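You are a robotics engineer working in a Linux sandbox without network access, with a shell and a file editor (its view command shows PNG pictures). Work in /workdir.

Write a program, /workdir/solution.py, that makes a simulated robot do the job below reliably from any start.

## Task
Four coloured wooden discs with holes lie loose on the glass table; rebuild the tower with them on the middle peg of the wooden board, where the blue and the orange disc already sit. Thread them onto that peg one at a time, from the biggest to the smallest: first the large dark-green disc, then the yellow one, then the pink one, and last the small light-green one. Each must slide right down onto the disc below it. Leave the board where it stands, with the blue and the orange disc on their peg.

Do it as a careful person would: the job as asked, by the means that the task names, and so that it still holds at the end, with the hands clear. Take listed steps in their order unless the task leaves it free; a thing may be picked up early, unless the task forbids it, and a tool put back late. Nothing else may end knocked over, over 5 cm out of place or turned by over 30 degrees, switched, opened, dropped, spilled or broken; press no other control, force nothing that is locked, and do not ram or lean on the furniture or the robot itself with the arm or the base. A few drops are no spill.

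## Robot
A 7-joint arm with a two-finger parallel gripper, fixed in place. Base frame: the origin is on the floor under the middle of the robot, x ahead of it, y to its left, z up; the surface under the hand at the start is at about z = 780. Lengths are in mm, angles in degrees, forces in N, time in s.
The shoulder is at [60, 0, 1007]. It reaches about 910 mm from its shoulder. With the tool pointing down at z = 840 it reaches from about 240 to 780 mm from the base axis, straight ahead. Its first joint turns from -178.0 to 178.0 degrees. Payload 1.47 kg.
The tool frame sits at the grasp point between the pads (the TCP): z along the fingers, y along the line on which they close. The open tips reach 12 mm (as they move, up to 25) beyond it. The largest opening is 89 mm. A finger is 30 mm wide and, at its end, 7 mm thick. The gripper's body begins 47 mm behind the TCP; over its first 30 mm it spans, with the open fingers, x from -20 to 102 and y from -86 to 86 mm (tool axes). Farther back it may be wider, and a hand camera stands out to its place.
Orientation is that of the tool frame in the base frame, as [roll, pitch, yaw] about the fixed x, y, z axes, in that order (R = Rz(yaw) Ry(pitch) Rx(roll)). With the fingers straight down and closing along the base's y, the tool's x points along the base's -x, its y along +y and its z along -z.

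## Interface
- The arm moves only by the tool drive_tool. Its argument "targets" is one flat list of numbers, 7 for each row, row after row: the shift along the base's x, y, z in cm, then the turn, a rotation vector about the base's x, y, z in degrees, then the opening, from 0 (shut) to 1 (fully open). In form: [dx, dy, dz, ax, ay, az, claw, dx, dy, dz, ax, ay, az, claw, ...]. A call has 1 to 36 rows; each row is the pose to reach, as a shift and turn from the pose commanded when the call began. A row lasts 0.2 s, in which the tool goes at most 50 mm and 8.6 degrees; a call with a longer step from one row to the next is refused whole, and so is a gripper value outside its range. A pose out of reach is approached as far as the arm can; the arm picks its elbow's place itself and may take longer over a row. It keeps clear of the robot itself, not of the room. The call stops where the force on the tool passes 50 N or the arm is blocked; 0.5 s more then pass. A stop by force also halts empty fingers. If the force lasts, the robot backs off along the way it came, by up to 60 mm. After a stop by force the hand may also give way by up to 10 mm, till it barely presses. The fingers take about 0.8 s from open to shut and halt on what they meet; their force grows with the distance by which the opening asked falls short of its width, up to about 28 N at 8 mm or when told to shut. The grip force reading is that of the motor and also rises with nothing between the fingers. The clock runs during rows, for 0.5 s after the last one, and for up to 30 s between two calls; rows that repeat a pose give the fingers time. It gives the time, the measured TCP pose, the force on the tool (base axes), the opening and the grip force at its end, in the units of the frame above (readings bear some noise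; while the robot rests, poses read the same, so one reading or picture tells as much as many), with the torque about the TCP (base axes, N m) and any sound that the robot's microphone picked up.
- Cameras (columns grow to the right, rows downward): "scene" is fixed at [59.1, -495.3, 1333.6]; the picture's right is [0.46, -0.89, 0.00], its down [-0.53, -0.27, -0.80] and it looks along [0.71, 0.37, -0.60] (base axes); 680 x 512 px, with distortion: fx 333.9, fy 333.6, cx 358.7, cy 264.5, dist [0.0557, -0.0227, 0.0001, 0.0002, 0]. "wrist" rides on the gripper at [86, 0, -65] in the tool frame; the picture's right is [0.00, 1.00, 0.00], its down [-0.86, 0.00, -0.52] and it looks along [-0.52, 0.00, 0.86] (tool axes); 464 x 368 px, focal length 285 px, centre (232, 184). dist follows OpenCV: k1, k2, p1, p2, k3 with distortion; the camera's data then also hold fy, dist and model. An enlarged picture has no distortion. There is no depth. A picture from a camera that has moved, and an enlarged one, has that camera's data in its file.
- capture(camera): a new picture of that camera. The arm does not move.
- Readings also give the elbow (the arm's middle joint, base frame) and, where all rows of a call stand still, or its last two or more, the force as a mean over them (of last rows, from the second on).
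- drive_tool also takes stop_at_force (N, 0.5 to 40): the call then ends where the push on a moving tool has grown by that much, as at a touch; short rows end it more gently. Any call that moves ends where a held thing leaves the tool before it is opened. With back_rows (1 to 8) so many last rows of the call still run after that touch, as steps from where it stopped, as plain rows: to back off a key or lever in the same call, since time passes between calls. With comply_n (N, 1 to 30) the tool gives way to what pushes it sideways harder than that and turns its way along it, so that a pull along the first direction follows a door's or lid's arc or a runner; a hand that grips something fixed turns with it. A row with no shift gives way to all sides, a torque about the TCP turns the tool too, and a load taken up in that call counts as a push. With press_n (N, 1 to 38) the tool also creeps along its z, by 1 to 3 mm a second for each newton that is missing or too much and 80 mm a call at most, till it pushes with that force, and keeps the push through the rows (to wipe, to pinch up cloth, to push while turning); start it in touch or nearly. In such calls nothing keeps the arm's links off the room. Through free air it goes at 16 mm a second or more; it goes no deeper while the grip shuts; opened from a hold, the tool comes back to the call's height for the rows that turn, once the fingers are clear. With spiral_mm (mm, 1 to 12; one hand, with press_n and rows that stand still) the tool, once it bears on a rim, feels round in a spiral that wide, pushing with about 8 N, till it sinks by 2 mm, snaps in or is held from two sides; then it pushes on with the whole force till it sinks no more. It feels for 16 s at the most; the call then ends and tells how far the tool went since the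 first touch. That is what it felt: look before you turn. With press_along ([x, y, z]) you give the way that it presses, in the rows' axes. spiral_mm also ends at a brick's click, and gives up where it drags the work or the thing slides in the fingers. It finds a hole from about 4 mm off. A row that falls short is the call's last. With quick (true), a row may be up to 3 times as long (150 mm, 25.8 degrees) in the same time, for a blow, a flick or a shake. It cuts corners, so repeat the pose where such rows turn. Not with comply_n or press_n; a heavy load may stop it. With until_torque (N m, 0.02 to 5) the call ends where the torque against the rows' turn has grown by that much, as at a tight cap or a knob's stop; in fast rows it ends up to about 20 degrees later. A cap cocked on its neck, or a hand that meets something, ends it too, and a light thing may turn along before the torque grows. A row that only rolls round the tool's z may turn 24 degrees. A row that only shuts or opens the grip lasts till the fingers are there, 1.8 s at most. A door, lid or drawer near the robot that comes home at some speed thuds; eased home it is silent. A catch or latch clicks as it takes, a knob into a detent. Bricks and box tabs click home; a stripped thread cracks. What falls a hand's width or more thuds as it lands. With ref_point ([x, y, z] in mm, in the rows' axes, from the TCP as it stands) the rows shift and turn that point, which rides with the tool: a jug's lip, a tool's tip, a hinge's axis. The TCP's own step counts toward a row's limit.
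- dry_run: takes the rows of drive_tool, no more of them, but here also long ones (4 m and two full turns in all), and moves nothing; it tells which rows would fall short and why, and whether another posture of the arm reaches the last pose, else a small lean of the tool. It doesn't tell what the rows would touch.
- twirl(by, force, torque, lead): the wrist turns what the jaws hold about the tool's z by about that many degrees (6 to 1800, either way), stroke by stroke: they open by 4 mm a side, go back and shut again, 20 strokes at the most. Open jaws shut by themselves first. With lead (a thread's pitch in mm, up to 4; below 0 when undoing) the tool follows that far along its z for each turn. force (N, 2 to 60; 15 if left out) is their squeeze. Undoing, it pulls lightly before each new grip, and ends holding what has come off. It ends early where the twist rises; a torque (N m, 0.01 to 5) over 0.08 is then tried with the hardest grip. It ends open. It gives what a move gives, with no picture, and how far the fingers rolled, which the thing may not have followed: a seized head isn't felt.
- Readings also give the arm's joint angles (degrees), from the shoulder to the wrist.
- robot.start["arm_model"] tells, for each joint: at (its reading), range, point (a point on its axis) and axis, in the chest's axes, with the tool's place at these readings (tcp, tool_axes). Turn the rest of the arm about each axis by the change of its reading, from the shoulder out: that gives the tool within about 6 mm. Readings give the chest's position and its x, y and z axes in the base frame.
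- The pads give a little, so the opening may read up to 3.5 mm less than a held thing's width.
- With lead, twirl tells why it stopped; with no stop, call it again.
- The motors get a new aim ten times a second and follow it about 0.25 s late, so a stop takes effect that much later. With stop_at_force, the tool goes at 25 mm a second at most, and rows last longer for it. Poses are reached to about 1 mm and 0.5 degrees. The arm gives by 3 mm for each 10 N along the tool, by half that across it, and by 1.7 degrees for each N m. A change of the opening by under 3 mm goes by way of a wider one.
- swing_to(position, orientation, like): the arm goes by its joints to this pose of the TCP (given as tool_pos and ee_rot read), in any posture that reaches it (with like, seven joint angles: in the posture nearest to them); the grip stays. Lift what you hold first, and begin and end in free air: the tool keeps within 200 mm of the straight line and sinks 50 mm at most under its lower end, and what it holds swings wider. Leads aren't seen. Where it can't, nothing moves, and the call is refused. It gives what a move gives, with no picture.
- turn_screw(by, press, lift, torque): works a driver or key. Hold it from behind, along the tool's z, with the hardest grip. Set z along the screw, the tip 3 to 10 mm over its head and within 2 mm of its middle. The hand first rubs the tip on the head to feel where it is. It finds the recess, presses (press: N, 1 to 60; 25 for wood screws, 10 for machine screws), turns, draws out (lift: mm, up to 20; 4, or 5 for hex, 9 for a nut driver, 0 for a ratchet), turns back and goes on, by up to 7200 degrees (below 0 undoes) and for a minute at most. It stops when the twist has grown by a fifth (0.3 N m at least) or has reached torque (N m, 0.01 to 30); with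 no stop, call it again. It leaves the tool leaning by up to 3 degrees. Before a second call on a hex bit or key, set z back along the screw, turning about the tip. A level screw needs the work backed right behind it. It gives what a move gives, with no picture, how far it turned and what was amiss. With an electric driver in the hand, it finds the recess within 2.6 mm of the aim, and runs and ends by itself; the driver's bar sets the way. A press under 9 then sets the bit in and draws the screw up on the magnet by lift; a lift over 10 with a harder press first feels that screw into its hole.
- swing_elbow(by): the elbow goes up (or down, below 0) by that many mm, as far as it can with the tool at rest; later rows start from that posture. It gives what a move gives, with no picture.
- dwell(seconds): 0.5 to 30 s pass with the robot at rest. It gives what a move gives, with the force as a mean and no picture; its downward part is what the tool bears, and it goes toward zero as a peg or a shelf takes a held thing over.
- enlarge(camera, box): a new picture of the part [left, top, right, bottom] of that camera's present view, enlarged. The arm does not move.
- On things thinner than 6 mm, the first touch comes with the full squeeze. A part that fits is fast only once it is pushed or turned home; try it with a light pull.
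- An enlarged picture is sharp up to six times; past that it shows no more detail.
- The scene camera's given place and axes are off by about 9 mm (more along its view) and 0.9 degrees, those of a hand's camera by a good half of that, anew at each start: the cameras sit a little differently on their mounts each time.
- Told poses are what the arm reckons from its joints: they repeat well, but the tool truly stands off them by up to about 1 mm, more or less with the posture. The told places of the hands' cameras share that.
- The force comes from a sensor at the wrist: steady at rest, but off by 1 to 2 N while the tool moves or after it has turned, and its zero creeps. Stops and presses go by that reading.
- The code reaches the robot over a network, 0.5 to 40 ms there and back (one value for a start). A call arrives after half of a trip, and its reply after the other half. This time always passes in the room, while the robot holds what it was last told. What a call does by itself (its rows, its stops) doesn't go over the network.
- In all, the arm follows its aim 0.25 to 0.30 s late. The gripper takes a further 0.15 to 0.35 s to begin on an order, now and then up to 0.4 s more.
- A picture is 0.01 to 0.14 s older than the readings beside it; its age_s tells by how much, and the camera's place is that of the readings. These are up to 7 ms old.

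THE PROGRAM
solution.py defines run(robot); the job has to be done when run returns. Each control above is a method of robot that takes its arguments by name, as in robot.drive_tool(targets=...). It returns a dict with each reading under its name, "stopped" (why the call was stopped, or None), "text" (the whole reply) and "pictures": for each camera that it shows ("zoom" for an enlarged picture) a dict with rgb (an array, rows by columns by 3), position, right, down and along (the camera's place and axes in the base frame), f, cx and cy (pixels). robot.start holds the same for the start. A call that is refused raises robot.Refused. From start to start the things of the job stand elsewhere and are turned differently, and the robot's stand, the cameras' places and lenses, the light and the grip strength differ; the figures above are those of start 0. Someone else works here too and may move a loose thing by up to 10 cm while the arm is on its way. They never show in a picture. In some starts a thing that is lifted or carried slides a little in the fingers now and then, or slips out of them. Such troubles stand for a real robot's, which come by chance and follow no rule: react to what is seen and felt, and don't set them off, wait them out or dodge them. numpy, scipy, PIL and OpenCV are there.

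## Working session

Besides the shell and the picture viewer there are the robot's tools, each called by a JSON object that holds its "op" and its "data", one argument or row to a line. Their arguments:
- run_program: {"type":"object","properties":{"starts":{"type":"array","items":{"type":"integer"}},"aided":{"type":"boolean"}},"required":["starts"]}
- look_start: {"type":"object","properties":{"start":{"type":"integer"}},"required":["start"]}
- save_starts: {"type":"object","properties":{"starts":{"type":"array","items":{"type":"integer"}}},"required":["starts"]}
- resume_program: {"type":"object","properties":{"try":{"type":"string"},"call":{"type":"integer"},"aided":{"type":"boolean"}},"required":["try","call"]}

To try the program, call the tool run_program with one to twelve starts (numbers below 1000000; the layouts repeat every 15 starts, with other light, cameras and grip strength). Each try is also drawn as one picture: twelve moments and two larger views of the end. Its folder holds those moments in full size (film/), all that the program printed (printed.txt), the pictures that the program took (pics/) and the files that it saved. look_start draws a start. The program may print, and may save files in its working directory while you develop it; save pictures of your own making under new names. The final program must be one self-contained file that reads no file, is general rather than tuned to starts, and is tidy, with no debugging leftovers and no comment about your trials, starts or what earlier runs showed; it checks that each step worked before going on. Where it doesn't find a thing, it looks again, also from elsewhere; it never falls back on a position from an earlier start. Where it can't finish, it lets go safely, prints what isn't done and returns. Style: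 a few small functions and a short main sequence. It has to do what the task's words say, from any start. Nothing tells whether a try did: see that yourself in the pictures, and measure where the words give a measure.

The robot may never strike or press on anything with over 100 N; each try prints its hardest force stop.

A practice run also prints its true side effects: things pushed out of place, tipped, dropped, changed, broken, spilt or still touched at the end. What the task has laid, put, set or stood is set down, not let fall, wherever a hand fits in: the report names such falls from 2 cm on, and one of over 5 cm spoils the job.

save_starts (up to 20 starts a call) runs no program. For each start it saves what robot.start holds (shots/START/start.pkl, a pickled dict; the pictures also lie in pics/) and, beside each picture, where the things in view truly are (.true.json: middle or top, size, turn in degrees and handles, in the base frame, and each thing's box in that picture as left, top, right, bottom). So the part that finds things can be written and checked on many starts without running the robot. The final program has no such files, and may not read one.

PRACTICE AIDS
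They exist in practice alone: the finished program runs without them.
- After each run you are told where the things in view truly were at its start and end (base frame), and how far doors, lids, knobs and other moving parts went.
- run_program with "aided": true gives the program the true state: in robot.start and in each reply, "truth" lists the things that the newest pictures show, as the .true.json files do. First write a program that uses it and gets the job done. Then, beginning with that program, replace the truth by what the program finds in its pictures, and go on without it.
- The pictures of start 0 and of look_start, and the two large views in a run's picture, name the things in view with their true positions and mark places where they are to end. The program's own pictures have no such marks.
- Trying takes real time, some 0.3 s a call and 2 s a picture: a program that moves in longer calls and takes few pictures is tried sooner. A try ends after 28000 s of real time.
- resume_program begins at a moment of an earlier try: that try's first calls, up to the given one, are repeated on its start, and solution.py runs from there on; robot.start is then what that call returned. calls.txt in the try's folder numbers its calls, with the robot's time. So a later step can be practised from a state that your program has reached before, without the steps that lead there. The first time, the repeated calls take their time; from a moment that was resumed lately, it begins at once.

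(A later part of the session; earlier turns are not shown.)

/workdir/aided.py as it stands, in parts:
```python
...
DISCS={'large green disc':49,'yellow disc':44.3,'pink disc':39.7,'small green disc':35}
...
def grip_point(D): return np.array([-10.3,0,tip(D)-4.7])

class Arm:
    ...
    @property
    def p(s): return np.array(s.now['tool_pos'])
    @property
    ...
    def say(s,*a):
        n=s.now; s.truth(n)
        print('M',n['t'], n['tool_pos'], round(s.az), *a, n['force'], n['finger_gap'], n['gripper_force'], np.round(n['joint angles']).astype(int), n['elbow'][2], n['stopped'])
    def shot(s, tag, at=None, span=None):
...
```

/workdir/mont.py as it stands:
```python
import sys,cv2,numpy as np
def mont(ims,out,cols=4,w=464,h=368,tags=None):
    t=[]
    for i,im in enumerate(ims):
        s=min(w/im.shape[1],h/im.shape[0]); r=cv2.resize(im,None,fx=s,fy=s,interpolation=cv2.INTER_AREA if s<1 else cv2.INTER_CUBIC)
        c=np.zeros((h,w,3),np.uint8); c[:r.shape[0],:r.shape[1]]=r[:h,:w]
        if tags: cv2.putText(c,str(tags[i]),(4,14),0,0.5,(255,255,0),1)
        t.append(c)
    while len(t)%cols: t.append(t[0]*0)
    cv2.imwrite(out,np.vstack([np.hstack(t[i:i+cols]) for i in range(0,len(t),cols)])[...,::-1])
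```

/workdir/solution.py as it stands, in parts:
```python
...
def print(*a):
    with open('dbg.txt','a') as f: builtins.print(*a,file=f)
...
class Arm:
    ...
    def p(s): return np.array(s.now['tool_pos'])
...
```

{"op": "run_program", "data": {
  "starts": [15,16,17,19,20,21,23,24,25,26,27,29],
  "aided": true
}}

```text
start 15: the program ran to its end; ended at 151 s after 130 calls; force stops 0; side effects: none; picture: runs/005_start15/film.png
truly, at the start (base frame, mm): large green disc middle [632.0, -117.0, 788.0], turned -147.0 degrees; middle peg top [521.0, 125.0, 792.0], turned -92.0 degrees; yellow disc middle [348.0, 40.0, 788.0], turned 32.0 degrees; pink disc middle [507.0, 522.0, 788.0], turned -157.0 degrees; small green disc middle [478.0, 399.0, 788.0], turned 42.0 degrees; orange disc middle [522.0, 126.0, 815.0], turned -73.0 degrees; blue disc middle [521.0, 125.0, 800.0], turned -90.0 degrees; wooden peg board middle [521.0, 125.0, 852.0], turned -92.0 degrees
truly, at the end (base frame, mm): large green disc middle [523.0, 127.0, 831.0], turned -137.0 degrees; middle peg top [522.0, 125.0, 792.0], turned -92.0 degrees; yellow disc middle [521.0, 126.0, 846.0], turned 134.0 degrees; pink disc middle [521.0, 125.0, 861.0], turned 160.0 degrees; small green disc middle [521.0, 125.0, 876.0], turned -4.0 degrees; orange disc middle [522.0, 126.0, 815.0], turned -73.0 degrees; blue disc middle [521.0, 125.0, 800.0], turned -90.0 degrees; wooden peg board middle [522.0, 125.0, 852.0], turned -92.0 degrees; terminal cover middle [653.0, 367.0, 816.0], turned to -0.0 degrees (shut 0.0, open 85.0); mains cord middle [773.0, 29.0, 783.0]; red stop button middle [681.0, 473.0, 869.0], slid to 0.0 (shut 0.0, open 4.0)
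truly, parts that move: terminal cover turns from 0 (shut) to 85 (open) degrees: -0 at the start, -0 to -0 on the way, -0 at the end; red stop button slides from 0 (shut) to 4 (open) mm: 0 at the start, 0 to 0 on the way, 0 at the end; servo flange turns from 0 (shut) to 360 (open) degrees: 0 at the start, 0 to 0 on the way, 0 at the end

start 16: the program ran to its end; ended at 149 s after 130 calls; force stops 0; side effects: none; picture: runs/005_start16/film.png
truly, at the start (base frame, mm): large green disc middle [689.0, -178.0, 788.0], turned 161.0 degrees; middle peg top [571.0, 75.0, 792.0], turned -92.0 degrees; yellow disc middle [494.0, -144.0, 788.0], turned 15.0 degrees; pink disc middle [567.0, 436.0, 788.0], turned -165.0 degrees; small green disc middle [399.0, 296.0, 788.0], turned 131.0 degrees; orange disc middle [572.0, 76.0, 815.0], turned -73.0 degrees; blue disc middle [571.0, 75.0, 800.0], turned -90.0 degrees; wooden peg board middle [571.0, 75.0, 852.0], turned -92.0 degrees; mains cord middle [823.0, -21.0, 783.0]
truly, at the end (base frame, mm): large green disc middle [571.0, 74.0, 831.0], turned 175.0 degrees; middle peg top [571.0, 75.0, 792.0], turned -92.0 degrees; yellow disc middle [570.0, 75.0, 846.0], turned -18.0 degrees; pink disc middle [571.0, 76.0, 861.0], turned 164.0 degrees; small green disc middle [570.0, 75.0, 876.0], turned 135.0 degrees; orange disc middle [573.0, 76.0, 815.0], turned -73.0 degrees; blue disc middle [571.0, 75.0, 800.0], turned -90.0 degrees; wooden peg board middle [571.0, 75.0, 852.0], turned -92.0 degrees; terminal cover middle [703.0, 317.0, 816.0], turned to -0.0 degrees (shut 0.0, open 85.0); mains cord middle [823.0, -21.0, 783.0]; red stop button middle [731.0, 423.0, 869.0],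 slid to 0.0 (shut 0.0, open 4.0)
truly, parts that move: terminal cover turns from 0 (shut) to 85 (open) degrees: -0 at the start, -0 to -0 on the way, -0 at the end; red stop button slides from 0 (shut) to 4 (open) mm: 0 at the start, 0 to 0 on the way, 0 at the end; servo flange turns from 0 (shut) to 360 (open) degrees: 0 at the start, 0 to 0 on the way, 0 at the end

start 17: the program ran to its end; ended at 143 s after 130 calls; force stops 0; side effects: none; picture: runs/005_start17/film.png
truly, at the start (base frame, mm): large green disc middle [616.0, 30.0, 788.0], turned -160.0 degrees; middle peg top [521.0, 175.0, 792.0], turned -92.0 degrees; yellow disc middle [356.0, 150.0, 788.0], turned -21.0 degrees; pink disc middle [471.0, 548.0, 788.0], turned 59.0 degrees; small green disc middle [449.0, 342.0, 788.0], turned -17.0 degrees; orange disc middle [522.0, 176.0, 815.0], turned -73.0 degrees; blue disc middle [521.0, 175.0, 800.0], turned -90.0 degrees; wooden peg board middle [521.0, 175.0, 852.0], turned -92.0 degrees
truly, at the end (base frame, mm): large green disc middle [521.0, 174.0, 831.0], turned 91.0 degrees; middle peg top [521.0, 175.0, 792.0], turned -92.0 degrees; yellow disc middle [521.0, 175.0, 846.0], turned 48.0 degrees; pink disc middle [520.0, 175.0, 861.0], turned 4.0 degrees; small green disc middle [521.0, 175.0, 876.0], turned -51.0 degrees; orange disc middle [522.0, 176.0, 815.0], turned -73.0 degrees; blue disc middle [521.0, 175.0, 800.0], turned -90.0 degrees; wooden peg board middle [521.0, 175.0, 852.0], turned -92.0 degrees; terminal cover middle [653.0, 417.0, 816.0], turned to -0.0 degrees (shut 0.0, open 85.0); mains cord middle [773.0, 79.0, 783.0]; red stop button middle [681.0, 523.0, 869.0], slid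 to 0.0 (shut 0.0, open 4.0)
truly, parts that move: red stop button slides from 0 (shut) to 4 (open) mm: 0 at the start, 0 to 0 on the way, 0 at the end; terminal cover turns from 0 (shut) to 85 (open) degrees: -0 at the start, -0 to -0 on the way, -0 at the end

start 19: the program ran to its end; ended at 150 s after 130 calls; force stops 0; side effects: none; picture: runs/005_start19/film.png
truly, at the start (base frame, mm): large green disc middle [688.0, -70.0, 788.0], turned 78.0 degrees; middle peg top [471.0, 175.0, 792.0], turned -92.0 degrees; yellow disc middle [349.0, -109.0, 788.0], turned -173.0 degrees; pink disc middle [390.0, 463.0, 788.0], turned 130.0 degrees; small green disc middle [333.0, 331.0, 788.0], turned -174.0 degrees; orange disc middle [472.0, 176.0, 815.0], turned -73.0 degrees; blue disc middle [471.0, 175.0, 800.0], turned -90.0 degrees; wooden peg board middle [471.0, 175.0, 852.0], turned -92.0 degrees; terminal cover middle [603.0, 417.0, 816.0], turned to -0.0 degrees (shut 0.0, open 85.0); red stop button middle [631.0, 523.0, 869.0], slid to 0.0 (shut 0.0, open 4.0)
truly, at the end (base frame, mm): large green disc middle [473.0, 176.0, 831.0], turned 73.0 degrees; middle peg top [472.0, 176.0, 792.0], turned -92.0 degrees; yellow disc middle [472.0, 175.0, 846.0], turned 102.0 degrees; pink disc middle [471.0, 175.0, 861.0], turned 73.0 degrees; small green disc middle [471.0, 175.0, 876.0], turned -167.0 degrees; orange disc middle [472.0, 176.0, 815.0], turned -73.0 degrees; blue disc middle [471.0, 175.0, 800.0], turned -90.0 degrees; wooden peg board middle [472.0, 176.0, 852.0], turned -92.0 degrees; terminal cover middle [603.0, 417.0, 816.0], turned to -0.0 degrees (shut 0.0, open 85.0); mains cord middle [723.0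, 79.0, 783.0]; red stop button middle [631.0, 523.0, 869.0], slid to 0.0 (shut 0.0, open 4.0)
truly, parts that move: terminal cover turns from 0 (shut) to 85 (open) degrees: -0 at the start, -0 to -0 on the way, -0 at the end; red stop button slides from 0 (shut) to 4 (open) mm: 0 at the start, 0 to 0 on the way, 0 at the end

start 20: the program ran to its end; ended at 152 s after 130 calls; force stops 0; side effects: none; picture: runs/005_start20/film.png
truly, at the start (base frame, mm): large green disc middle [634.0, 69.0, 788.0], turned 157.0 degrees; middle peg top [521.0, 125.0, 792.0], turned -92.0 degrees; yellow disc middle [392.0, -65.0, 788.0], turned 163.0 degrees; pink disc middle [500.0, 539.0, 788.0], turned -92.0 degrees; small green disc middle [465.0, 356.0, 788.0], turned 15.0 degrees; orange disc middle [522.0, 126.0, 815.0], turned -73.0 degrees; blue disc middle [521.0, 125.0, 800.0], turned -90.0 degrees; wooden peg board middle [521.0, 125.0, 852.0], turned -92.0 degrees
truly, at the end (base frame, mm): large green disc middle [522.0, 125.0, 831.0], turned 78.0 degrees; middle peg top [520.0, 125.0, 792.0], turned -92.0 degrees; yellow disc middle [522.0, 125.0, 846.0], turned 74.0 degrees; pink disc middle [521.0, 126.0, 861.0], turned -137.0 degrees; small green disc middle [521.0, 126.0, 876.0], turned -28.0 degrees; orange disc middle [522.0, 125.0, 815.0], turned -72.0 degrees; blue disc middle [520.0, 125.0, 800.0], turned -90.0 degrees; wooden peg board middle [520.0, 125.0, 852.0], turned -92.0 degrees; terminal cover middle [653.0, 367.0, 816.0], turned to -0.0 degrees (shut 0.0, open 85.0); mains cord middle [773.0, 29.0, 783.0]; red stop button middle [680.0, 473.0, 869.0], slid to 0.0 (shut 0.0, open 4.0)
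truly, parts that move: terminal cover turns from 0 (shut) to 85 (open) degrees: -0 at the start, -0 to -0 on the way, -0 at the end; red stop button slides from 0 (shut) to 4 (open) mm: 0 at the start, 0 to 0 on the way, 0 at the end; servo flange turns from 0 (shut) to 360 (open) degrees: 0 at the start, 0 to 0 on the way, 0 at the end

start 21: the program ran to its end; ended at 147 s after 130 calls; force stops 0; side effects: none; picture: runs/005_start21/film.png
truly, at the start (base frame, mm): large green disc middle [680.0, 107.0, 788.0], turned -75.0 degrees; middle peg top [471.0, 175.0, 792.0], turned -92.0 degrees; yellow disc middle [395.0, 19.0, 788.0], turned -25.0 degrees; pink disc middle [430.0, 573.0, 788.0], turned 109.0 degrees; small green disc middle [396.0, 475.0, 788.0], turned -76.0 degrees; orange disc middle [472.0, 176.0, 815.0], turned -73.0 degrees; terminal cover middle [603.0, 417.0, 816.0], turned to -0.0 degrees (shut 0.0, open 85.0); red stop button middle [631.0, 523.0, 869.0], slid to 0.0 (shut 0.0, open 4.0); blue disc middle [471.0, 175.0, 800.0], turned -90.0 degrees; wooden peg board middle [471.0, 175.0, 852.0], turned -92.0 degrees; power unit middle [673.0, 464.0, 818.0], turned -90.0 degrees
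truly, at the end (base frame, mm): large green disc middle [471.0, 175.0, 831.0], turned -138.0 degrees; middle peg top [469.0, 175.0, 792.0], turned -91.0 degrees; yellow disc middle [471.0, 176.0, 846.0], turned -107.0 degrees; pink disc middle [471.0, 174.0, 861.0], turned 49.0 degrees; small green disc middle [471.0, 175.0, 876.0], turned -133.0 degrees; orange disc middle [471.0, 176.0, 815.0], turned -72.0 degrees; blue disc middle [469.0, 175.0, 800.0], turned -89.0 degrees; wooden peg board middle [469.0, 175.0, 852.0], turned -91.0 degrees; terminal cover middle [603.0, 417.0, 816.0], turned to -0.0 degrees (shut 0.0, open 85.0); mains cord middle [723.0, 79.0, 783.0]; red stop button middle [631.0, 523.0, 869.0], slid to 0.0 (shut 0.0, open 4.0)
truly, parts that move: terminal cover turns from 0 (shut) to 85 (open) degrees: -0 at the start, -0 to -0 on the way, -0 at the end; red stop button slides from 0 (shut) to 4 (open) mm: 0 at the start, 0 to 0 on the way, 0 at the end; laptop lid turns from 0 (shut) to 135 (open) degrees: 115.4 at the start, 115.4 to 115.4 on the way, 115.4 at the end; servo flange turns from 0 (shut) to 360 (open) degrees: 0 at the start, 0 to 0 on the way, 0 at the end

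start 23: the program ran to its end; ended at 151 s after 130 calls; force stops 0; side effects: none; picture: runs/005_start23/film.png
truly, at the start (base frame, mm): large green disc middle [653.0, -53.0, 788.0], turned 159.0 degrees; middle peg top [521.0, 125.0, 792.0], turned -92.0 degrees; yellow disc middle [451.0, -134.0, 788.0], turned -69.0 degrees; pink disc middle [495.0, 455.0, 788.0], turned -109.0 degrees; small green disc middle [413.0, 371.0, 788.0], turned -108.0 degrees; orange disc middle [522.0, 126.0, 815.0], turned -73.0 degrees; blue disc middle [521.0, 125.0, 800.0], turned -90.0 degrees; wooden peg board middle [521.0, 125.0, 852.0], turned -92.0 degrees; terminal cover middle [653.0, 367.0, 816.0], turned to -0.0 degrees (shut 0.0, open 85.0); mains cord middle [773.0, 29.0, 783.0]
truly, at the end (base frame, mm): large green disc middle [519.0, 125.0, 831.0], turned 139.0 degrees; middle peg top [521.0, 125.0, 792.0], turned -92.0 degrees; yellow disc middle [520.0, 125.0, 846.0], turned -111.0 degrees; pink disc middle [521.0, 126.0, 861.0], turned -158.0 degrees; small green disc middle [521.0, 125.0, 876.0], turned -164.0 degrees; orange disc middle [520.0, 126.0, 815.0], turned -73.0 degrees; blue disc middle [520.0, 124.0, 800.0], turned -90.0 degrees; wooden peg board middle [521.0, 125.0, 852.0], turned -92.0 degrees; terminal cover middle [653.0, 367.0, 816.0], turned to -0.0 degrees (shut 0.0, open 85.0); mains cord middle [773.0, 29.0, 783.0]
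truly, parts that move: terminal cover turns from 0 (shut) to 85 (open) degrees: -0 at the start, -0 to -0 on the way, -0 at the end; red stop button slides from 0 (shut) to 4 (open) mm: 0 at the start, 0 to 0 on the way, 0 at the end

start 24: the program ran to its end; ended at 153 s after 130 calls; force stops 0; side effects: none; picture: runs/005_start24/film.png
truly, at the start (base frame, mm): large green disc middle [720.0, -2.0, 788.0], turned 33.0 degrees; middle peg top [471.0, 175.0, 792.0], turned -92.0 degrees; yellow disc middle [408.0, -39.0, 788.0], turned 102.0 degrees; pink disc middle [438.0, 521.0, 788.0], turned -137.0 degrees; small green disc middle [296.0, 398.0, 788.0], turned 92.0 degrees; orange disc middle [472.0, 176.0, 815.0], turned -73.0 degrees; blue disc middle [471.0, 175.0, 800.0], turned -90.0 degrees; wooden peg board middle [471.0, 175.0, 852.0], turned -92.0 degrees; mains cord middle [723.0, 79.0, 783.0]
truly, at the end (base frame, mm): large green disc middle [471.0, 175.0, 831.0], turned 12.0 degrees; middle peg top [471.0, 175.0, 792.0], turned -92.0 degrees; yellow disc middle [471.0, 175.0, 846.0], turned 16.0 degrees; pink disc middle [471.0, 175.0, 861.0], turned 166.0 degrees; small green disc middle [470.0, 175.0, 876.0], turned 75.0 degrees; orange disc middle [472.0, 176.0, 815.0], turned -73.0 degrees; blue disc middle [471.0, 175.0, 800.0], turned -90.0 degrees; wooden peg board middle [471.0, 175.0, 852.0], turned -92.0 degrees; terminal cover middle [603.0, 417.0, 816.0], turned to -0.0 degrees (shut 0.0, open 85.0); mains cord middle [723.0, 79.0, 783.0]; red stop button middle [631.0, 523.0, 869.0], slid to 0.0 (shut 0.0, open 4.0)
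truly, parts that move: terminal cover turns from 0 (shut) to 85 (open) degrees: -0 at the start, -0 to -0 on the way, -0 at the end; red stop button slides from 0 (shut) to 4 (open) mm: 0 at the start, 0 to 0 on the way, 0 at the end

start 25: the program ran to its end; ended at 145 s after 130 calls; force stops 0; side effects: none; picture: runs/005_start25/film.png
truly, at the start (base frame, mm): large green disc middle [667.0, 99.0, 788.0], turned 155.0 degrees; middle peg top [571.0, 125.0, 792.0], turned -92.0 degrees; yellow disc middle [532.0, -58.0, 788.0], turned 154.0 degrees; pink disc middle [555.0, 501.0, 788.0], turned -59.0 degrees; small green disc middle [440.0, 285.0, 788.0], turned -109.0 degrees
truly, at the end (base frame, mm): large green disc middle [571.0, 124.0, 831.0], turned 54.0 degrees; middle peg top [571.0, 125.0, 792.0], turned -92.0 degrees; yellow disc middle [571.0, 125.0, 846.0], turned 122.0 degrees; pink disc middle [571.0, 126.0, 861.0], turned -107.0 degrees; small green disc middle [571.0, 126.0, 876.0], turned -106.0 degrees; orange disc middle [573.0, 126.0, 815.0], turned -73.0 degrees; blue disc middle [571.0, 125.0, 800.0], turned -90.0 degrees; wooden peg board middle [571.0, 125.0, 852.0], turned -92.0 degrees; terminal cover middle [703.0, 367.0, 816.0], turned to -0.0 degrees (shut 0.0, open 85.0); mains cord middle [823.0, 29.0, 783.0]; red stop button middle [731.0, 473.0, 869.0], slid to 0.0 (shut 0.0, open 4.0)
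truly, parts that move: red stop button slides from 0 (shut) to 4 (open) mm: 0 at the start, 0 to 0 on the way, 0 at the end; terminal cover turns from 0 (shut) to 85 (open) degrees: -0 at the start, -0 to -0 on the way, -0 at the end

start 26: the program ran to its end; ended at 147 s after 130 calls; force stops 0; side effects: none; picture: runs/005_start26/film.png
truly, at the start (base frame, mm): large green disc middle [724.0, -73.0, 788.0], turned -139.0 degrees; middle peg top [521.0, 175.0, 792.0], turned -92.0 degrees; yellow disc middle [373.0, -84.0, 788.0], turned 80.0 degrees; pink disc middle [514.0, 475.0, 788.0], turned -139.0 degrees; small green disc middle [433.0, 426.0, 788.0], turned -102.0 degrees; orange disc middle [522.0, 176.0, 815.0], turned -73.0 degrees; blue disc middle [521.0, 175.0, 800.0], turned -90.0 degrees; wooden peg board middle [521.0, 175.0, 852.0], turned -92.0 degrees
truly, at the end (base frame, mm): large green disc middle [521.0, 176.0, 831.0], turned -135.0 degrees; middle peg top [521.0, 175.0, 792.0], turned -92.0 degrees; yellow disc middle [522.0, 174.0, 846.0], turned -4.0 degrees; pink disc middle [521.0, 176.0, 861.0], turned 173.0 degrees; small green disc middle [521.0, 175.0, 876.0], turned -152.0 degrees; orange disc middle [522.0, 176.0, 815.0], turned -73.0 degrees; blue disc middle [521.0, 175.0, 800.0], turned -90.0 degrees; wooden peg board middle [521.0, 175.0, 852.0], turned -92.0 degrees; terminal cover middle [653.0, 417.0, 816.0], turned to -0.0 degrees (shut 0.0, open 85.0); mains cord middle [773.0, 79.0, 783.0]; red stop button middle [681.0, 523.0, 869.0], slid to 0.0 (shut 0.0, open 4.0)
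truly, parts that move: red stop button slides from 0 (shut) to 4 (open) mm: 0 at the start, 0 to 0 on the way, 0 at the end; terminal cover turns from 0 (shut) to 85 (open) degrees: -0 at the start, -0 to -0 on the way, -0 at the end

start 27: the program ran to its end; ended at 151 s after 130 calls; force stops 0; side effects: none; picture: runs/005_start27/film.png
truly, at the start (base frame, mm): large green disc middle [736.0, -37.0, 788.0], turned 94.0 degrees; middle peg top [521.0, 75.0, 792.0], turned -92.0 degrees; yellow disc middle [399.0, -100.0, 788.0], turned -145.0 degrees; pink disc middle [517.0, 489.0, 788.0], turned 103.0 degrees; small green disc middle [358.0, 372.0, 788.0], turned -116.0 degrees; orange disc middle [522.0, 76.0, 815.0], turned -73.0 degrees; blue disc middle [521.0, 75.0, 800.0], turned -90.0 degrees; wooden peg board middle [521.0, 75.0, 852.0], turned -92.0 degrees; mains cord middle [773.0, -21.0, 783.0]
truly, at the end (base frame, mm): large green disc middle [521.0, 74.0, 831.0], turned 42.0 degrees; middle peg top [521.0, 75.0, 792.0], turned -92.0 degrees; yellow disc middle [520.0, 74.0, 846.0], turned 138.0 degrees; pink disc middle [521.0, 75.0, 861.0], turned 54.0 degrees; small green disc middle [522.0, 75.0, 876.0], turned -133.0 degrees; orange disc middle [522.0, 76.0, 815.0], turned -73.0 degrees; blue disc middle [521.0, 75.0, 800.0], turned -90.0 degrees; wooden peg board middle [521.0, 75.0, 852.0], turned -92.0 degrees; terminal cover middle [653.0, 317.0, 816.0], turned to -0.0 degrees (shut 0.0, open 85.0); mains cord middle [773.0, -21.0, 783.0]; red stop button middle [681.0, 423.0, 869.0], slid to 0.0 (shut 0.0, open 4.0)
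truly, parts that move: terminal cover turns from 0 (shut) to 85 (open) degrees: -0 at the start, -0 to -0 on the way, -0 at the end; red stop button slides from 0 (shut) to 4 (open) mm: 0 at the start, 0 to 0 on the way, 0 at the end

start 29: the program ran to its end; ended at 144 s after 130 calls; force stops 0; side effects: none; picture: runs/005_start29/film.png
truly, at the start (base frame, mm): large green disc middle [610.0, 25.0, 788.0], turned 109.0 degrees; middle peg top [471.0, 175.0, 792.0], turned -92.0 degrees; yellow disc middle [394.0, -85.0, 788.0], turned -109.0 degrees; pink disc middle [459.0, 511.0, 788.0], turned -79.0 degrees; small green disc middle [311.0, 413.0, 788.0], turned -69.0 degrees; orange disc middle [472.0, 176.0, 815.0], turned -73.0 degrees; blue disc middle [471.0, 175.0, 800.0], turned -90.0 degrees; wooden peg board middle [471.0, 175.0, 852.0], turned -92.0 degrees; mains cord middle [723.0, 79.0, 783.0]; mains plug middle [745.0, -159.0, 678.0], turned 0.0 degrees
truly, at the end (base frame, mm): large green disc middle [471.0, 175.0, 831.0], turned 73.0 degrees; middle peg top [471.0, 175.0, 792.0], turned -92.0 degrees; yellow disc middle [472.0, 175.0, 846.0], turned 173.0 degrees; pink disc middle [471.0, 175.0, 861.0], turned -136.0 degrees; small green disc middle [471.0, 175.0, 876.0], turned -92.0 degrees; orange disc middle [472.0, 176.0, 815.0], turned -73.0 degrees; blue disc middle [471.0, 175.0, 800.0], turned -90.0 degrees; wooden peg board middle [471.0, 175.0, 852.0], turned -92.0 degrees; terminal cover middle [603.0, 417.0, 816.0], turned to -0.0 degrees (shut 0.0, open 85.0); mains cord middle [723.0, 79.0, 783.0]; red stop button middle [631.0, 523.0, 869.0], slid to 0.0 (shut 0.0, open 4.0)
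truly, parts that move: terminal cover turns from 0 (shut) to 85 (open) degrees: -0 at the start, -0 to -0 on the way, -0 at the end; red stop button slides from 0 (shut) to 4 (open) mm: 0 at the start, 0 to 0 on the way, 0 at the end; servo flange turns from 0 (shut) to 360 (open) degrees: 0 at the start, 0 to 0 on the way, 0 at the end
```

```bash
cd /workdir; grep -h EVENT runs/005_*/dbg.txt | cut -c1-200; cat > ev.py <<'EOF'
import pickle,glob,numpy as np,json
from aided import *
for f in sorted(glob.glob('runs/00[45]_*/log.pkl')):
    L=pickle.load(open(f,'rb')); s=int(f.split('start')[1].split('/')[0])
    T0={t['name']:t for t in json.load(open(f'shots/{s%15}/pics/000_scene.true.json'))['things']}
    out=[]
    for n,D in DISCS.items():
        e=[]
        for tag,pic,now,T in L:
            if tag=='hover '+n and np.linalg.norm(np.subtract(T[n]['centre'],T0[n]['centre']))>2: out.append(('moved',n,T[n]['centre']))
            if tag in [k+' '+n for k in('gripped','lift','near','over')]:
                R=Rot.from_euler('xyz',now['ee_rot'],degrees=True).as_matrix()
                e.append(np.r_[R.T@(np.array(T[n]['centre'])-now['tool_pos'])-grip_point(D),T[n]['tilt'],now['finger_gap']])
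        e=np.array(e)
        if np.ptp(e[:,:3],axis=0).max()>2.2 or e[:,3].max()>1: out.append((n,np.round(e,1).tolist()))
    print(s,round(max(l[2]['gripper_force'] for l in L)),min(l[2]['elbow'][2] for l in L),out)
EOF
python ev.py
```

```text
13 28 984.0 []
3 28 982.9 [('large green disc', [[1.0, -0.4, -0.5, 0.0, 48.4], [1.1, -0.0, -0.5, 0.0, 48.4], [-1.4, -0.8, -0.6, 0.0, 47.6], [-1.3, -0.1, -1.0, 0.0, 47.6]])]
7 29 1040.8 []
15 22 1201.1 [('large green disc', [[-0.1, 0.3, -0.7, 0.0, 47.7], [-0.5, 0.3, -1.3, 1.0, 47.7], [-0.9, 0.2, -2.8, 6.0, 47.4], [-0.2, -0.5, -2.2, 6.0, 47.4]])]
16 22 1060.0 [('yellow disc', [[0.3, -0.8, -0.5, 1.0, 43.1], [-0.2, -0.6, -0.2, 1.0, 43.1], [-0.6, -0.9, -2.0, 4.0, 42.8], [-0.9, -0.8, -2.7, 4.0, 42.8]]), ('pink disc', [[0.8, -0.3, -0.1, 1.0, 39.1], [0.8, -0.7, 0.6, 1.0, 39.1], [-2.0, -0.8, -3.4, 3.0, 38.4], [-1.8, -0.1, -2.6, 3.0, 38.4]]), ('small green disc', [[0.3, -0.4, -0.4, 1.0, 34.0], [-0.4, -0.2, -0.1, 1.0, 34.0], [0.3, -0.3, -0.1, 1.0, 34.0], [0.4, -0.7, -0.2, 2.0, 34.0]])]
17 22 1026.9 [('small green disc', [[0.5, 0.5, -0.6, 2.0, 33.9], [0.5, 0.1, -0.3, 2.0, 33.9], [0.8, -0.2, -0.8, 2.0, 33.9], [0.7, -0.2, -0.7, 2.0, 33.9]])]
19 28 974.2 [('large green disc', [[0.4, -0.2, -0.1, 0.0, 48.8], [0.6, -0.5, 0.1, 0.0, 48.8], [-2.0, 0.2, -0.9, 1.0, 47.6], [-1.7, -0.2, -1.2, 1.0, 47.6]]), ('yellow disc', [[-0.1, 0.2, -0.4, 1.0, 42.8], [-0.5, -0.5, -1.5, 5.0, 42.8], [-0.9, -0.1, -0.8, 5.0, 42.8], [-0.6, -0.4, -1.3, 5.0, 42.8]]), ('pink disc', [[0.5, -0.7, -0.2, 4.0, 38.0], [1.3, -0.1, -0.4, 4.0, 38.0], [0.7, 0.1, -0.1, 3.0, 38.0], [0.9, -0.3, -0.8, 3.0, 38.0]])]
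20 29 975.9 [('large green disc', [[0.9, -0.6, -0.7, 0.0, 49.2], [0.8, 0.2, -1.7, 2.0, 48.8], [0.5, 0.1, -1.2, 2.0, 48.8], [0.2, 0.1, -1.2, 2.0, 48.8]])]
21 28 1018.9 [('yellow disc', [[0.4, -0.5, -0.5, 1.0, 44.0], [-0.0, -0.2, -0.2, 1.0, 44.0], [-0.8, -0.2, -2.6, 7.0, 42.3], [-0.7, -0.1, -2.8, 7.0, 42.3]])]
23 28 1014.9 [('small green disc', [[0.7, -0.0, -0.6, 1.0, 34.3], [0.9, 0.6, 0.0, 1.0, 34.3], [-0.7, 0.6, -1.9, 3.0, 33.5], [-0.3, 0.0, -1.2, 3.0, 33.5]])]
24 28 974.0 [('large green disc', [[0.0, -0.6, 0.7, 2.0, 47.6], [0.3, 0.0, 1.3, 2.0, 47.6], [0.8, -0.5, 0.2, 2.0, 47.6], [0.5, -0.2, 0.2, 2.0, 47.6]])]
25 28 1062.1 []
26 28 977.8 []
27 28 962.9 []
29 28 1000.9 []
```

```bash
cd /workdir; cat > vis.py <<'EOF'
from collections import namedtuple
import cv2
import numpy as np
from scipy.optimize import least_squares
from scipy.spatial.transform import Rotation

Disc = namedtuple("Disc", "name diameter hue hue_span saturation")
ORANGE = Disc("orange", 53.7, 13, 12, 0.5)
LOOSE = [Disc("dark-green", 49.0, 120, 24, 0.35), Disc("yellow", 44.3, 57, 15, 0.35),
         Disc("pink", 39.7, 346, 17, 0.3), Disc("light-green", 35.0, 87, 18, 0.27)]
THICK = 15.3
UP = np.array([0.0, 0.0, 1.0])

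class View:
    def __init__(self, picture, mount=np.zeros(6)):
        axes = np.column_stack([picture[k] for k in ("right", "down", "along")])
        self.eye = picture["position"] + axes @ mount[:3]
        self.axes = axes @ Rotation.from_rotvec(mount[3:], degrees=True).as_matrix()
        self.focal, self.middle = picture["f"], np.array([picture["cx"], picture["cy"]]) - 0.5
        smooth = cv2.GaussianBlur(picture["rgb"].astype(np.float32) / 255, (0, 0), 0.8)
        self.hue, self.saturation, self.value = cv2.split(cv2.cvtColor(smooth, cv2.COLOR_RGB2HSV))
        self.chroma = self.saturation * self.value

    def pixels(self, points):
        local = (points - self.eye) @ self.axes
        return self.focal * local[..., :2] / local[..., 2:] + self.middle

    def on_level(self, pixels, z):
        rays = np.insert((pixels - self.middle) / self.focal, 2, 1, axis=-1) @ self.axes.T
        return self.eye + rays * (z - self.eye[2]) / rays[..., 2:]

    def sample(self, layer, points):
        from scipy.ndimage import map_coordinates
        return map_coordinates(layer, np.moveaxis(self.pixels(points), -1, 0)[::-1], order=1)

    def hue_gap(self, hue):
        return np.abs((self.hue - hue + 180) % 360 - 180)

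    def mask(self, disc):
        mask = (self.hue_gap(disc.hue) < disc.hue_span) & (self.saturation > disc.saturation) & (self.chroma > 0.05)
        return cv2.morphologyEx(mask.astype(np.uint8), cv2.MORPH_OPEN, np.ones((3, 3), np.uint8))

def circle(centre, radius, count=24):
    a = np.linspace(0, 2*np.pi, count, endpoint=False)
    return centre + radius*np.column_stack([np.cos(a), np.sin(a), 0*a])

Ring = namedtuple("Ring", "centre scale cover")

def fit_ring(view, contour, disc, z):
    height, width = view.hue.shape
    hull = cv2.convexHull(contour)
    rim = np.array([p for p in contour[:, 0].astype(float) if 0 < p[0] < width - 1 and 0 < p[1] < height - 1
                    and cv2.pointPolygonTest(hull, tuple(p), True) < 2])
    if len(rim) < 20: return None
    points = view.on_level(rim, z)[:, :2]
    drop = view.eye[2] - z
    grain = drop / view.focal
    slopes = (points - view.eye[:2]) / drop
    def misfit(guess):
        spokes = points - guess[:2]
        lengths = np.linalg.norm(spokes, axis=1)
        bulge = THICK / 2 * (np.hypot(1, (slopes * spokes).sum(1) / lengths) - 1)
        return lengths - bulge - guess[2]
    middle, radius = cv2.minEnclosingCircle(points.astype(np.float32))
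    fit = least_squares(misfit, [*middle, radius], loss="cauchy", f_scale=grain)
    spokes = (points - fit.x[:2])[np.abs(fit.fun) < max(grain, 0.5)]
    cover = len(set(np.degrees(np.arctan2(*spokes.T)) // 15)) / 24
    return Ring(np.append(fit.x[:2], z), 2 * (fit.x[2] - 0.5*grain) / disc.diameter, cover)

def rings(view, disc, z):
    contours, _ = cv2.findContours(view.mask(disc), cv2.RETR_EXTERNAL, cv2.CHAIN_APPROX_NONE)
    out=[]
    for c in contours:
        r = fit_ring(view, c, disc, z) if len(c)>=30 else None
        if r:
            hole=np.median(view.sample(view.chroma,circle(r.centre,2.5)))/np.median(view.sample(view.chroma,circle(r.centre,r.scale*disc.diameter*.36)))
            out.append((r,hole))
    return out
def by_size(view,r): return view.eye+(r.centre-view.eye)/r.scale
EOF
cat > t1.py <<'EOF'
from vis import *
import pickle,glob,collections,warnings
warnings.simplefilter('ignore')
np.set_printoptions(precision=2,suppress=True,linewidth=170)
N=dict(zip(['large green disc','yellow disc','pink disc','small green disc'],LOOSE)); N['orange disc']=ORANGE
S=collections.defaultdict(list); F=[]
for f in sorted(glob.glob('runs/00[45]_*/log.pkl')):
    L=pickle.load(open(f,'rb')); s=int(f.split('start')[1].split('/')[0])
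    for i,(tag,pic,now,T) in enumerate(L):
        k=tag.split()[0]; v=View(pic)
        names=list(N) if k=='survey' else ['orange disc'] if k=='cal' else [tag[len(k)+1:]] if k in('hover','hoverz','low','pre','lift','near','placed') else []
        for n in names:
            c=np.array(T[n]['centre']); got=False
            for r,h in rings(v,N[n],c[2]):
                if np.linalg.norm(r.centre-c)<20 and .7<r.scale<1.4 and r.cover>.4: S[k,n].append([r.scale,r.cover,h]); got=True
                elif .6<r.scale<1.6 and r.cover>.5: F.append((s,i,k,n,np.round(r.centre-T['middle peg']['top']),round(r.scale,2),round(r.cover,2),round(float(h),2)))
            u=v.pixels(c)
            if not got and (k!='survey' or (15<u[0]<449 and 15<u[1]<225)): print('miss',s,i,tag,n,u)
for k in sorted(S): a=np.array(S[k]); print(k,len(a),a.min(0),np.median(a,0),a.max(0))
print(len(F))
for x in sorted(F,key=lambda x:x[-1])[:12]: print(*x)
EOF
python t1.py
```

```text
miss 13 29 lift yellow disc yellow disc [240.12 188.85]
miss 3 29 lift yellow disc yellow disc [229.96 186.35]
miss 7 29 lift yellow disc yellow disc [231.1  194.03]
miss 16 29 lift yellow disc yellow disc [230.84 193.62]
miss 16 30 near yellow disc yellow disc [230.9  201.43]
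miss 19 41 near pink disc pink disc [236.4 190.9]
miss 24 29 lift yellow disc yellow disc [239.05 185.25]
miss 25 40 lift pink disc pink disc [227.06 190.53]
miss 26 29 lift yellow disc yellow disc [231.02 190.45]
miss 27 41 near pink disc pink disc [227.82 182.71]
miss 29 29 lift yellow disc yellow disc [241.46 193.45]
miss 29 30 near yellow disc yellow disc [236.12 182.89]
miss 29 40 lift pink disc pink disc [239.28 195.47]
('cal', 'orange disc') 105 [0.93 0.96 0.39] [0.97 1.   0.45] [1.01 1.   0.61]
('hover', 'large green disc') 15 [0.93 0.96 0.07] [0.97 1.   0.09] [1.   1.   0.15]
('hover', 'pink disc') 15 [0.95 1.   0.04] [0.99 1.   0.06] [1.01 1.   0.12]
('hover', 'small green disc') 15 [0.94 0.96 0.06] [0.99 1.   0.08] [1.05 1.   0.13]
('hover', 'yellow disc') 15 [0.95 0.88 0.03] [1.   1.   0.05] [1.04 1.   0.07]
('hoverz', 'large green disc') 15 [0.95 1.   0.07] [0.98 1.   0.09] [1.01 1.   0.14]
('hoverz', 'pink disc') 15 [0.95 1.   0.04] [0.99 1.   0.05] [1.01 1.   0.08]
('hoverz', 'small green disc') 15 [0.94 1.   0.06] [0.97 1.   0.09] [1.01 1.   0.14]
('hoverz', 'yellow disc') 15 [0.95 1.   0.03] [0.99 1.   0.05] [1.02 1.   0.08]
('lift', 'large green disc') 15 [0.89 0.62 0.09] [0.98 0.88 0.15] [1.04 0.96 0.21]
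('lift', 'pink disc') 13 [0.97 0.42 0.08] [1.04 0.5  0.1 ] [1.18 0.79 0.13]
('lift', 'small green disc') 15 [0.89 0.46 0.11] [1.   0.62 0.19] [1.27 0.92 1.12]
('lift', 'yellow disc') 8 [1.09 0.42 0.31] [1.29 0.44 2.4 ] [1.4  0.54 4.16]
('low', 'large green disc') 15 [0.91 1.   0.08] [0.98 1.   0.11] [1.03 1.   0.27]
('low', 'pink disc') 15 [0.91 1.   0.05] [0.98 1.   0.06] [1.04 1.   0.09]
('low', 'small green disc') 15 [0.9  1.   0.08] [0.98 1.   0.11] [1.03 1.   0.19]
('low', 'yellow disc') 15 [0.92 1.   0.02] [0.99 1.   0.05] [1.04 1.   0.1 ]
('near', 'large green disc') 15 [0.9  0.67 0.06] [0.97 0.75 0.12] [1.05 0.92 0.18]
('near', 'pink disc') 13 [0.9  0.42 0.04] [1.02 0.58 0.09] [1.37 0.67 7.06]
('near', 'small green disc') 15 [0.89 0.42 0.06] [0.98 0.54 0.12] [1.15 0.75 0.19]
('near', 'yellow disc') 13 [0.9  0.42 0.04] [1.22 0.46 0.09] [1.38 0.62 6.23]
('placed', 'large green disc') 15 [0.92 0.92 0.87] [0.96 0.92 1.01] [1.   0.96 1.24]
('placed', 'pink disc') 15 [0.92 0.92 0.57] [0.97 0.92 0.63] [1.01 0.96 0.75]
('placed', 'small green disc') 15 [0.91 0.88 0.75] [0.96 0.92 0.89] [1.01 0.92 1.08]
('placed', 'yellow disc') 15 [0.93 0.92 0.49] [0.99 0.92 0.54] [1.02 0.96 0.62]
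('pre', 'large green disc') 15 [0.89 1.   0.09] [0.98 1.   0.11] [1.04 1.   0.24]
('pre', 'pink disc') 15 [0.89 1.   0.06] [0.98 1.   0.07] [1.05 1.   0.11]
('pre', 'small green disc') 15 [0.89 0.96 0.08] [0.97 1.   0.11] [1.04 1.   0.2 ]
('pre', 'yellow disc') 15 [0.9  1.   0.03] [0.98 1.   0.05] [1.05 1.   0.12]
('survey', 'large green disc') 33 [0.93 0.58 0.1 ] [0.98 1.   0.21] [1.05 1.   0.67]
('survey', 'orange disc') 43 [0.84 0.79 0.26] [0.89 0.92 0.46] [0.94 1.   1.01]
('survey', 'pink disc') 25 [0.93 0.5  0.  ] [0.99 1.   0.24] [1.05 1.   1.07]
('survey', 'small green disc') 30 [0.85 0.58 0.1 ] [0.98 1.   0.26] [1.08 1.   0.71]
('survey', 'yellow disc') 28 [0.85 0.54 0.09] [1.05 1.   0.26] [1.09 1.   0.73]
30
20 1 survey small green disc [107. -60.  -4.] 1.42 0.58 0.19
20 0 survey small green disc [105. -58.  -4.] 1.18 0.79 0.63
13 2 survey orange disc [ 89. 299.  23.] 1.47 0.54 0.7
15 2 survey orange disc [ 84. 299.  23.] 1.5 0.54 0.75
13 2 survey yellow disc [279. 211.  -4.] 0.85 0.62 0.95
3 0 survey yellow disc [283. 246.  -4.] 0.84 0.54 0.95
19 2 survey yellow disc [275. 214.  -4.] 0.89 0.58 0.95
21 2 survey yellow disc [272. 224.  -4.] 0.85 0.67 0.95
13 0 survey yellow disc [272. 239.  -4.] 0.97 0.58 0.97
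29 2 survey yellow disc [272. 222.  -4.] 0.84 0.62 0.97
3 2 survey yellow disc [290. 217.  -4.] 0.86 0.54 0.98
24 2 survey yellow disc [282. 214.  -4.] 0.85 0.58 0.98
```

```bash
cd /workdir; cat > t2.py <<'EOF'
from vis import *
import pickle,glob
from mont import mont
ims=[]
for s,i,d in [(13,29,1),(16,29,1),(29,30,1),(19,41,2),(29,40,2),(3,51,3)]:
    tag,pic,now,T=pickle.load(open(glob.glob(f'runs/00[45]_start{s}/log.pkl')[0],'rb'))[i]
    v=View(pic); im=pic['rgb'].copy(); m=v.mask(LOOSE[d])
    cv2.drawContours(im,cv2.findContours(m,cv2.RETR_LIST,1)[0],-1,(0,255,255),1)
    ims.append((im,cv2.cvtColor((np.sqrt(v.chroma)*255).astype(np.uint8),cv2.COLOR_GRAY2RGB)))
mont([i[0] for i in ims]+[i[1] for i in ims],'m.png',cols=6,w=300,h=238)
EOF
python t2.py
```

```text
(no output)
```

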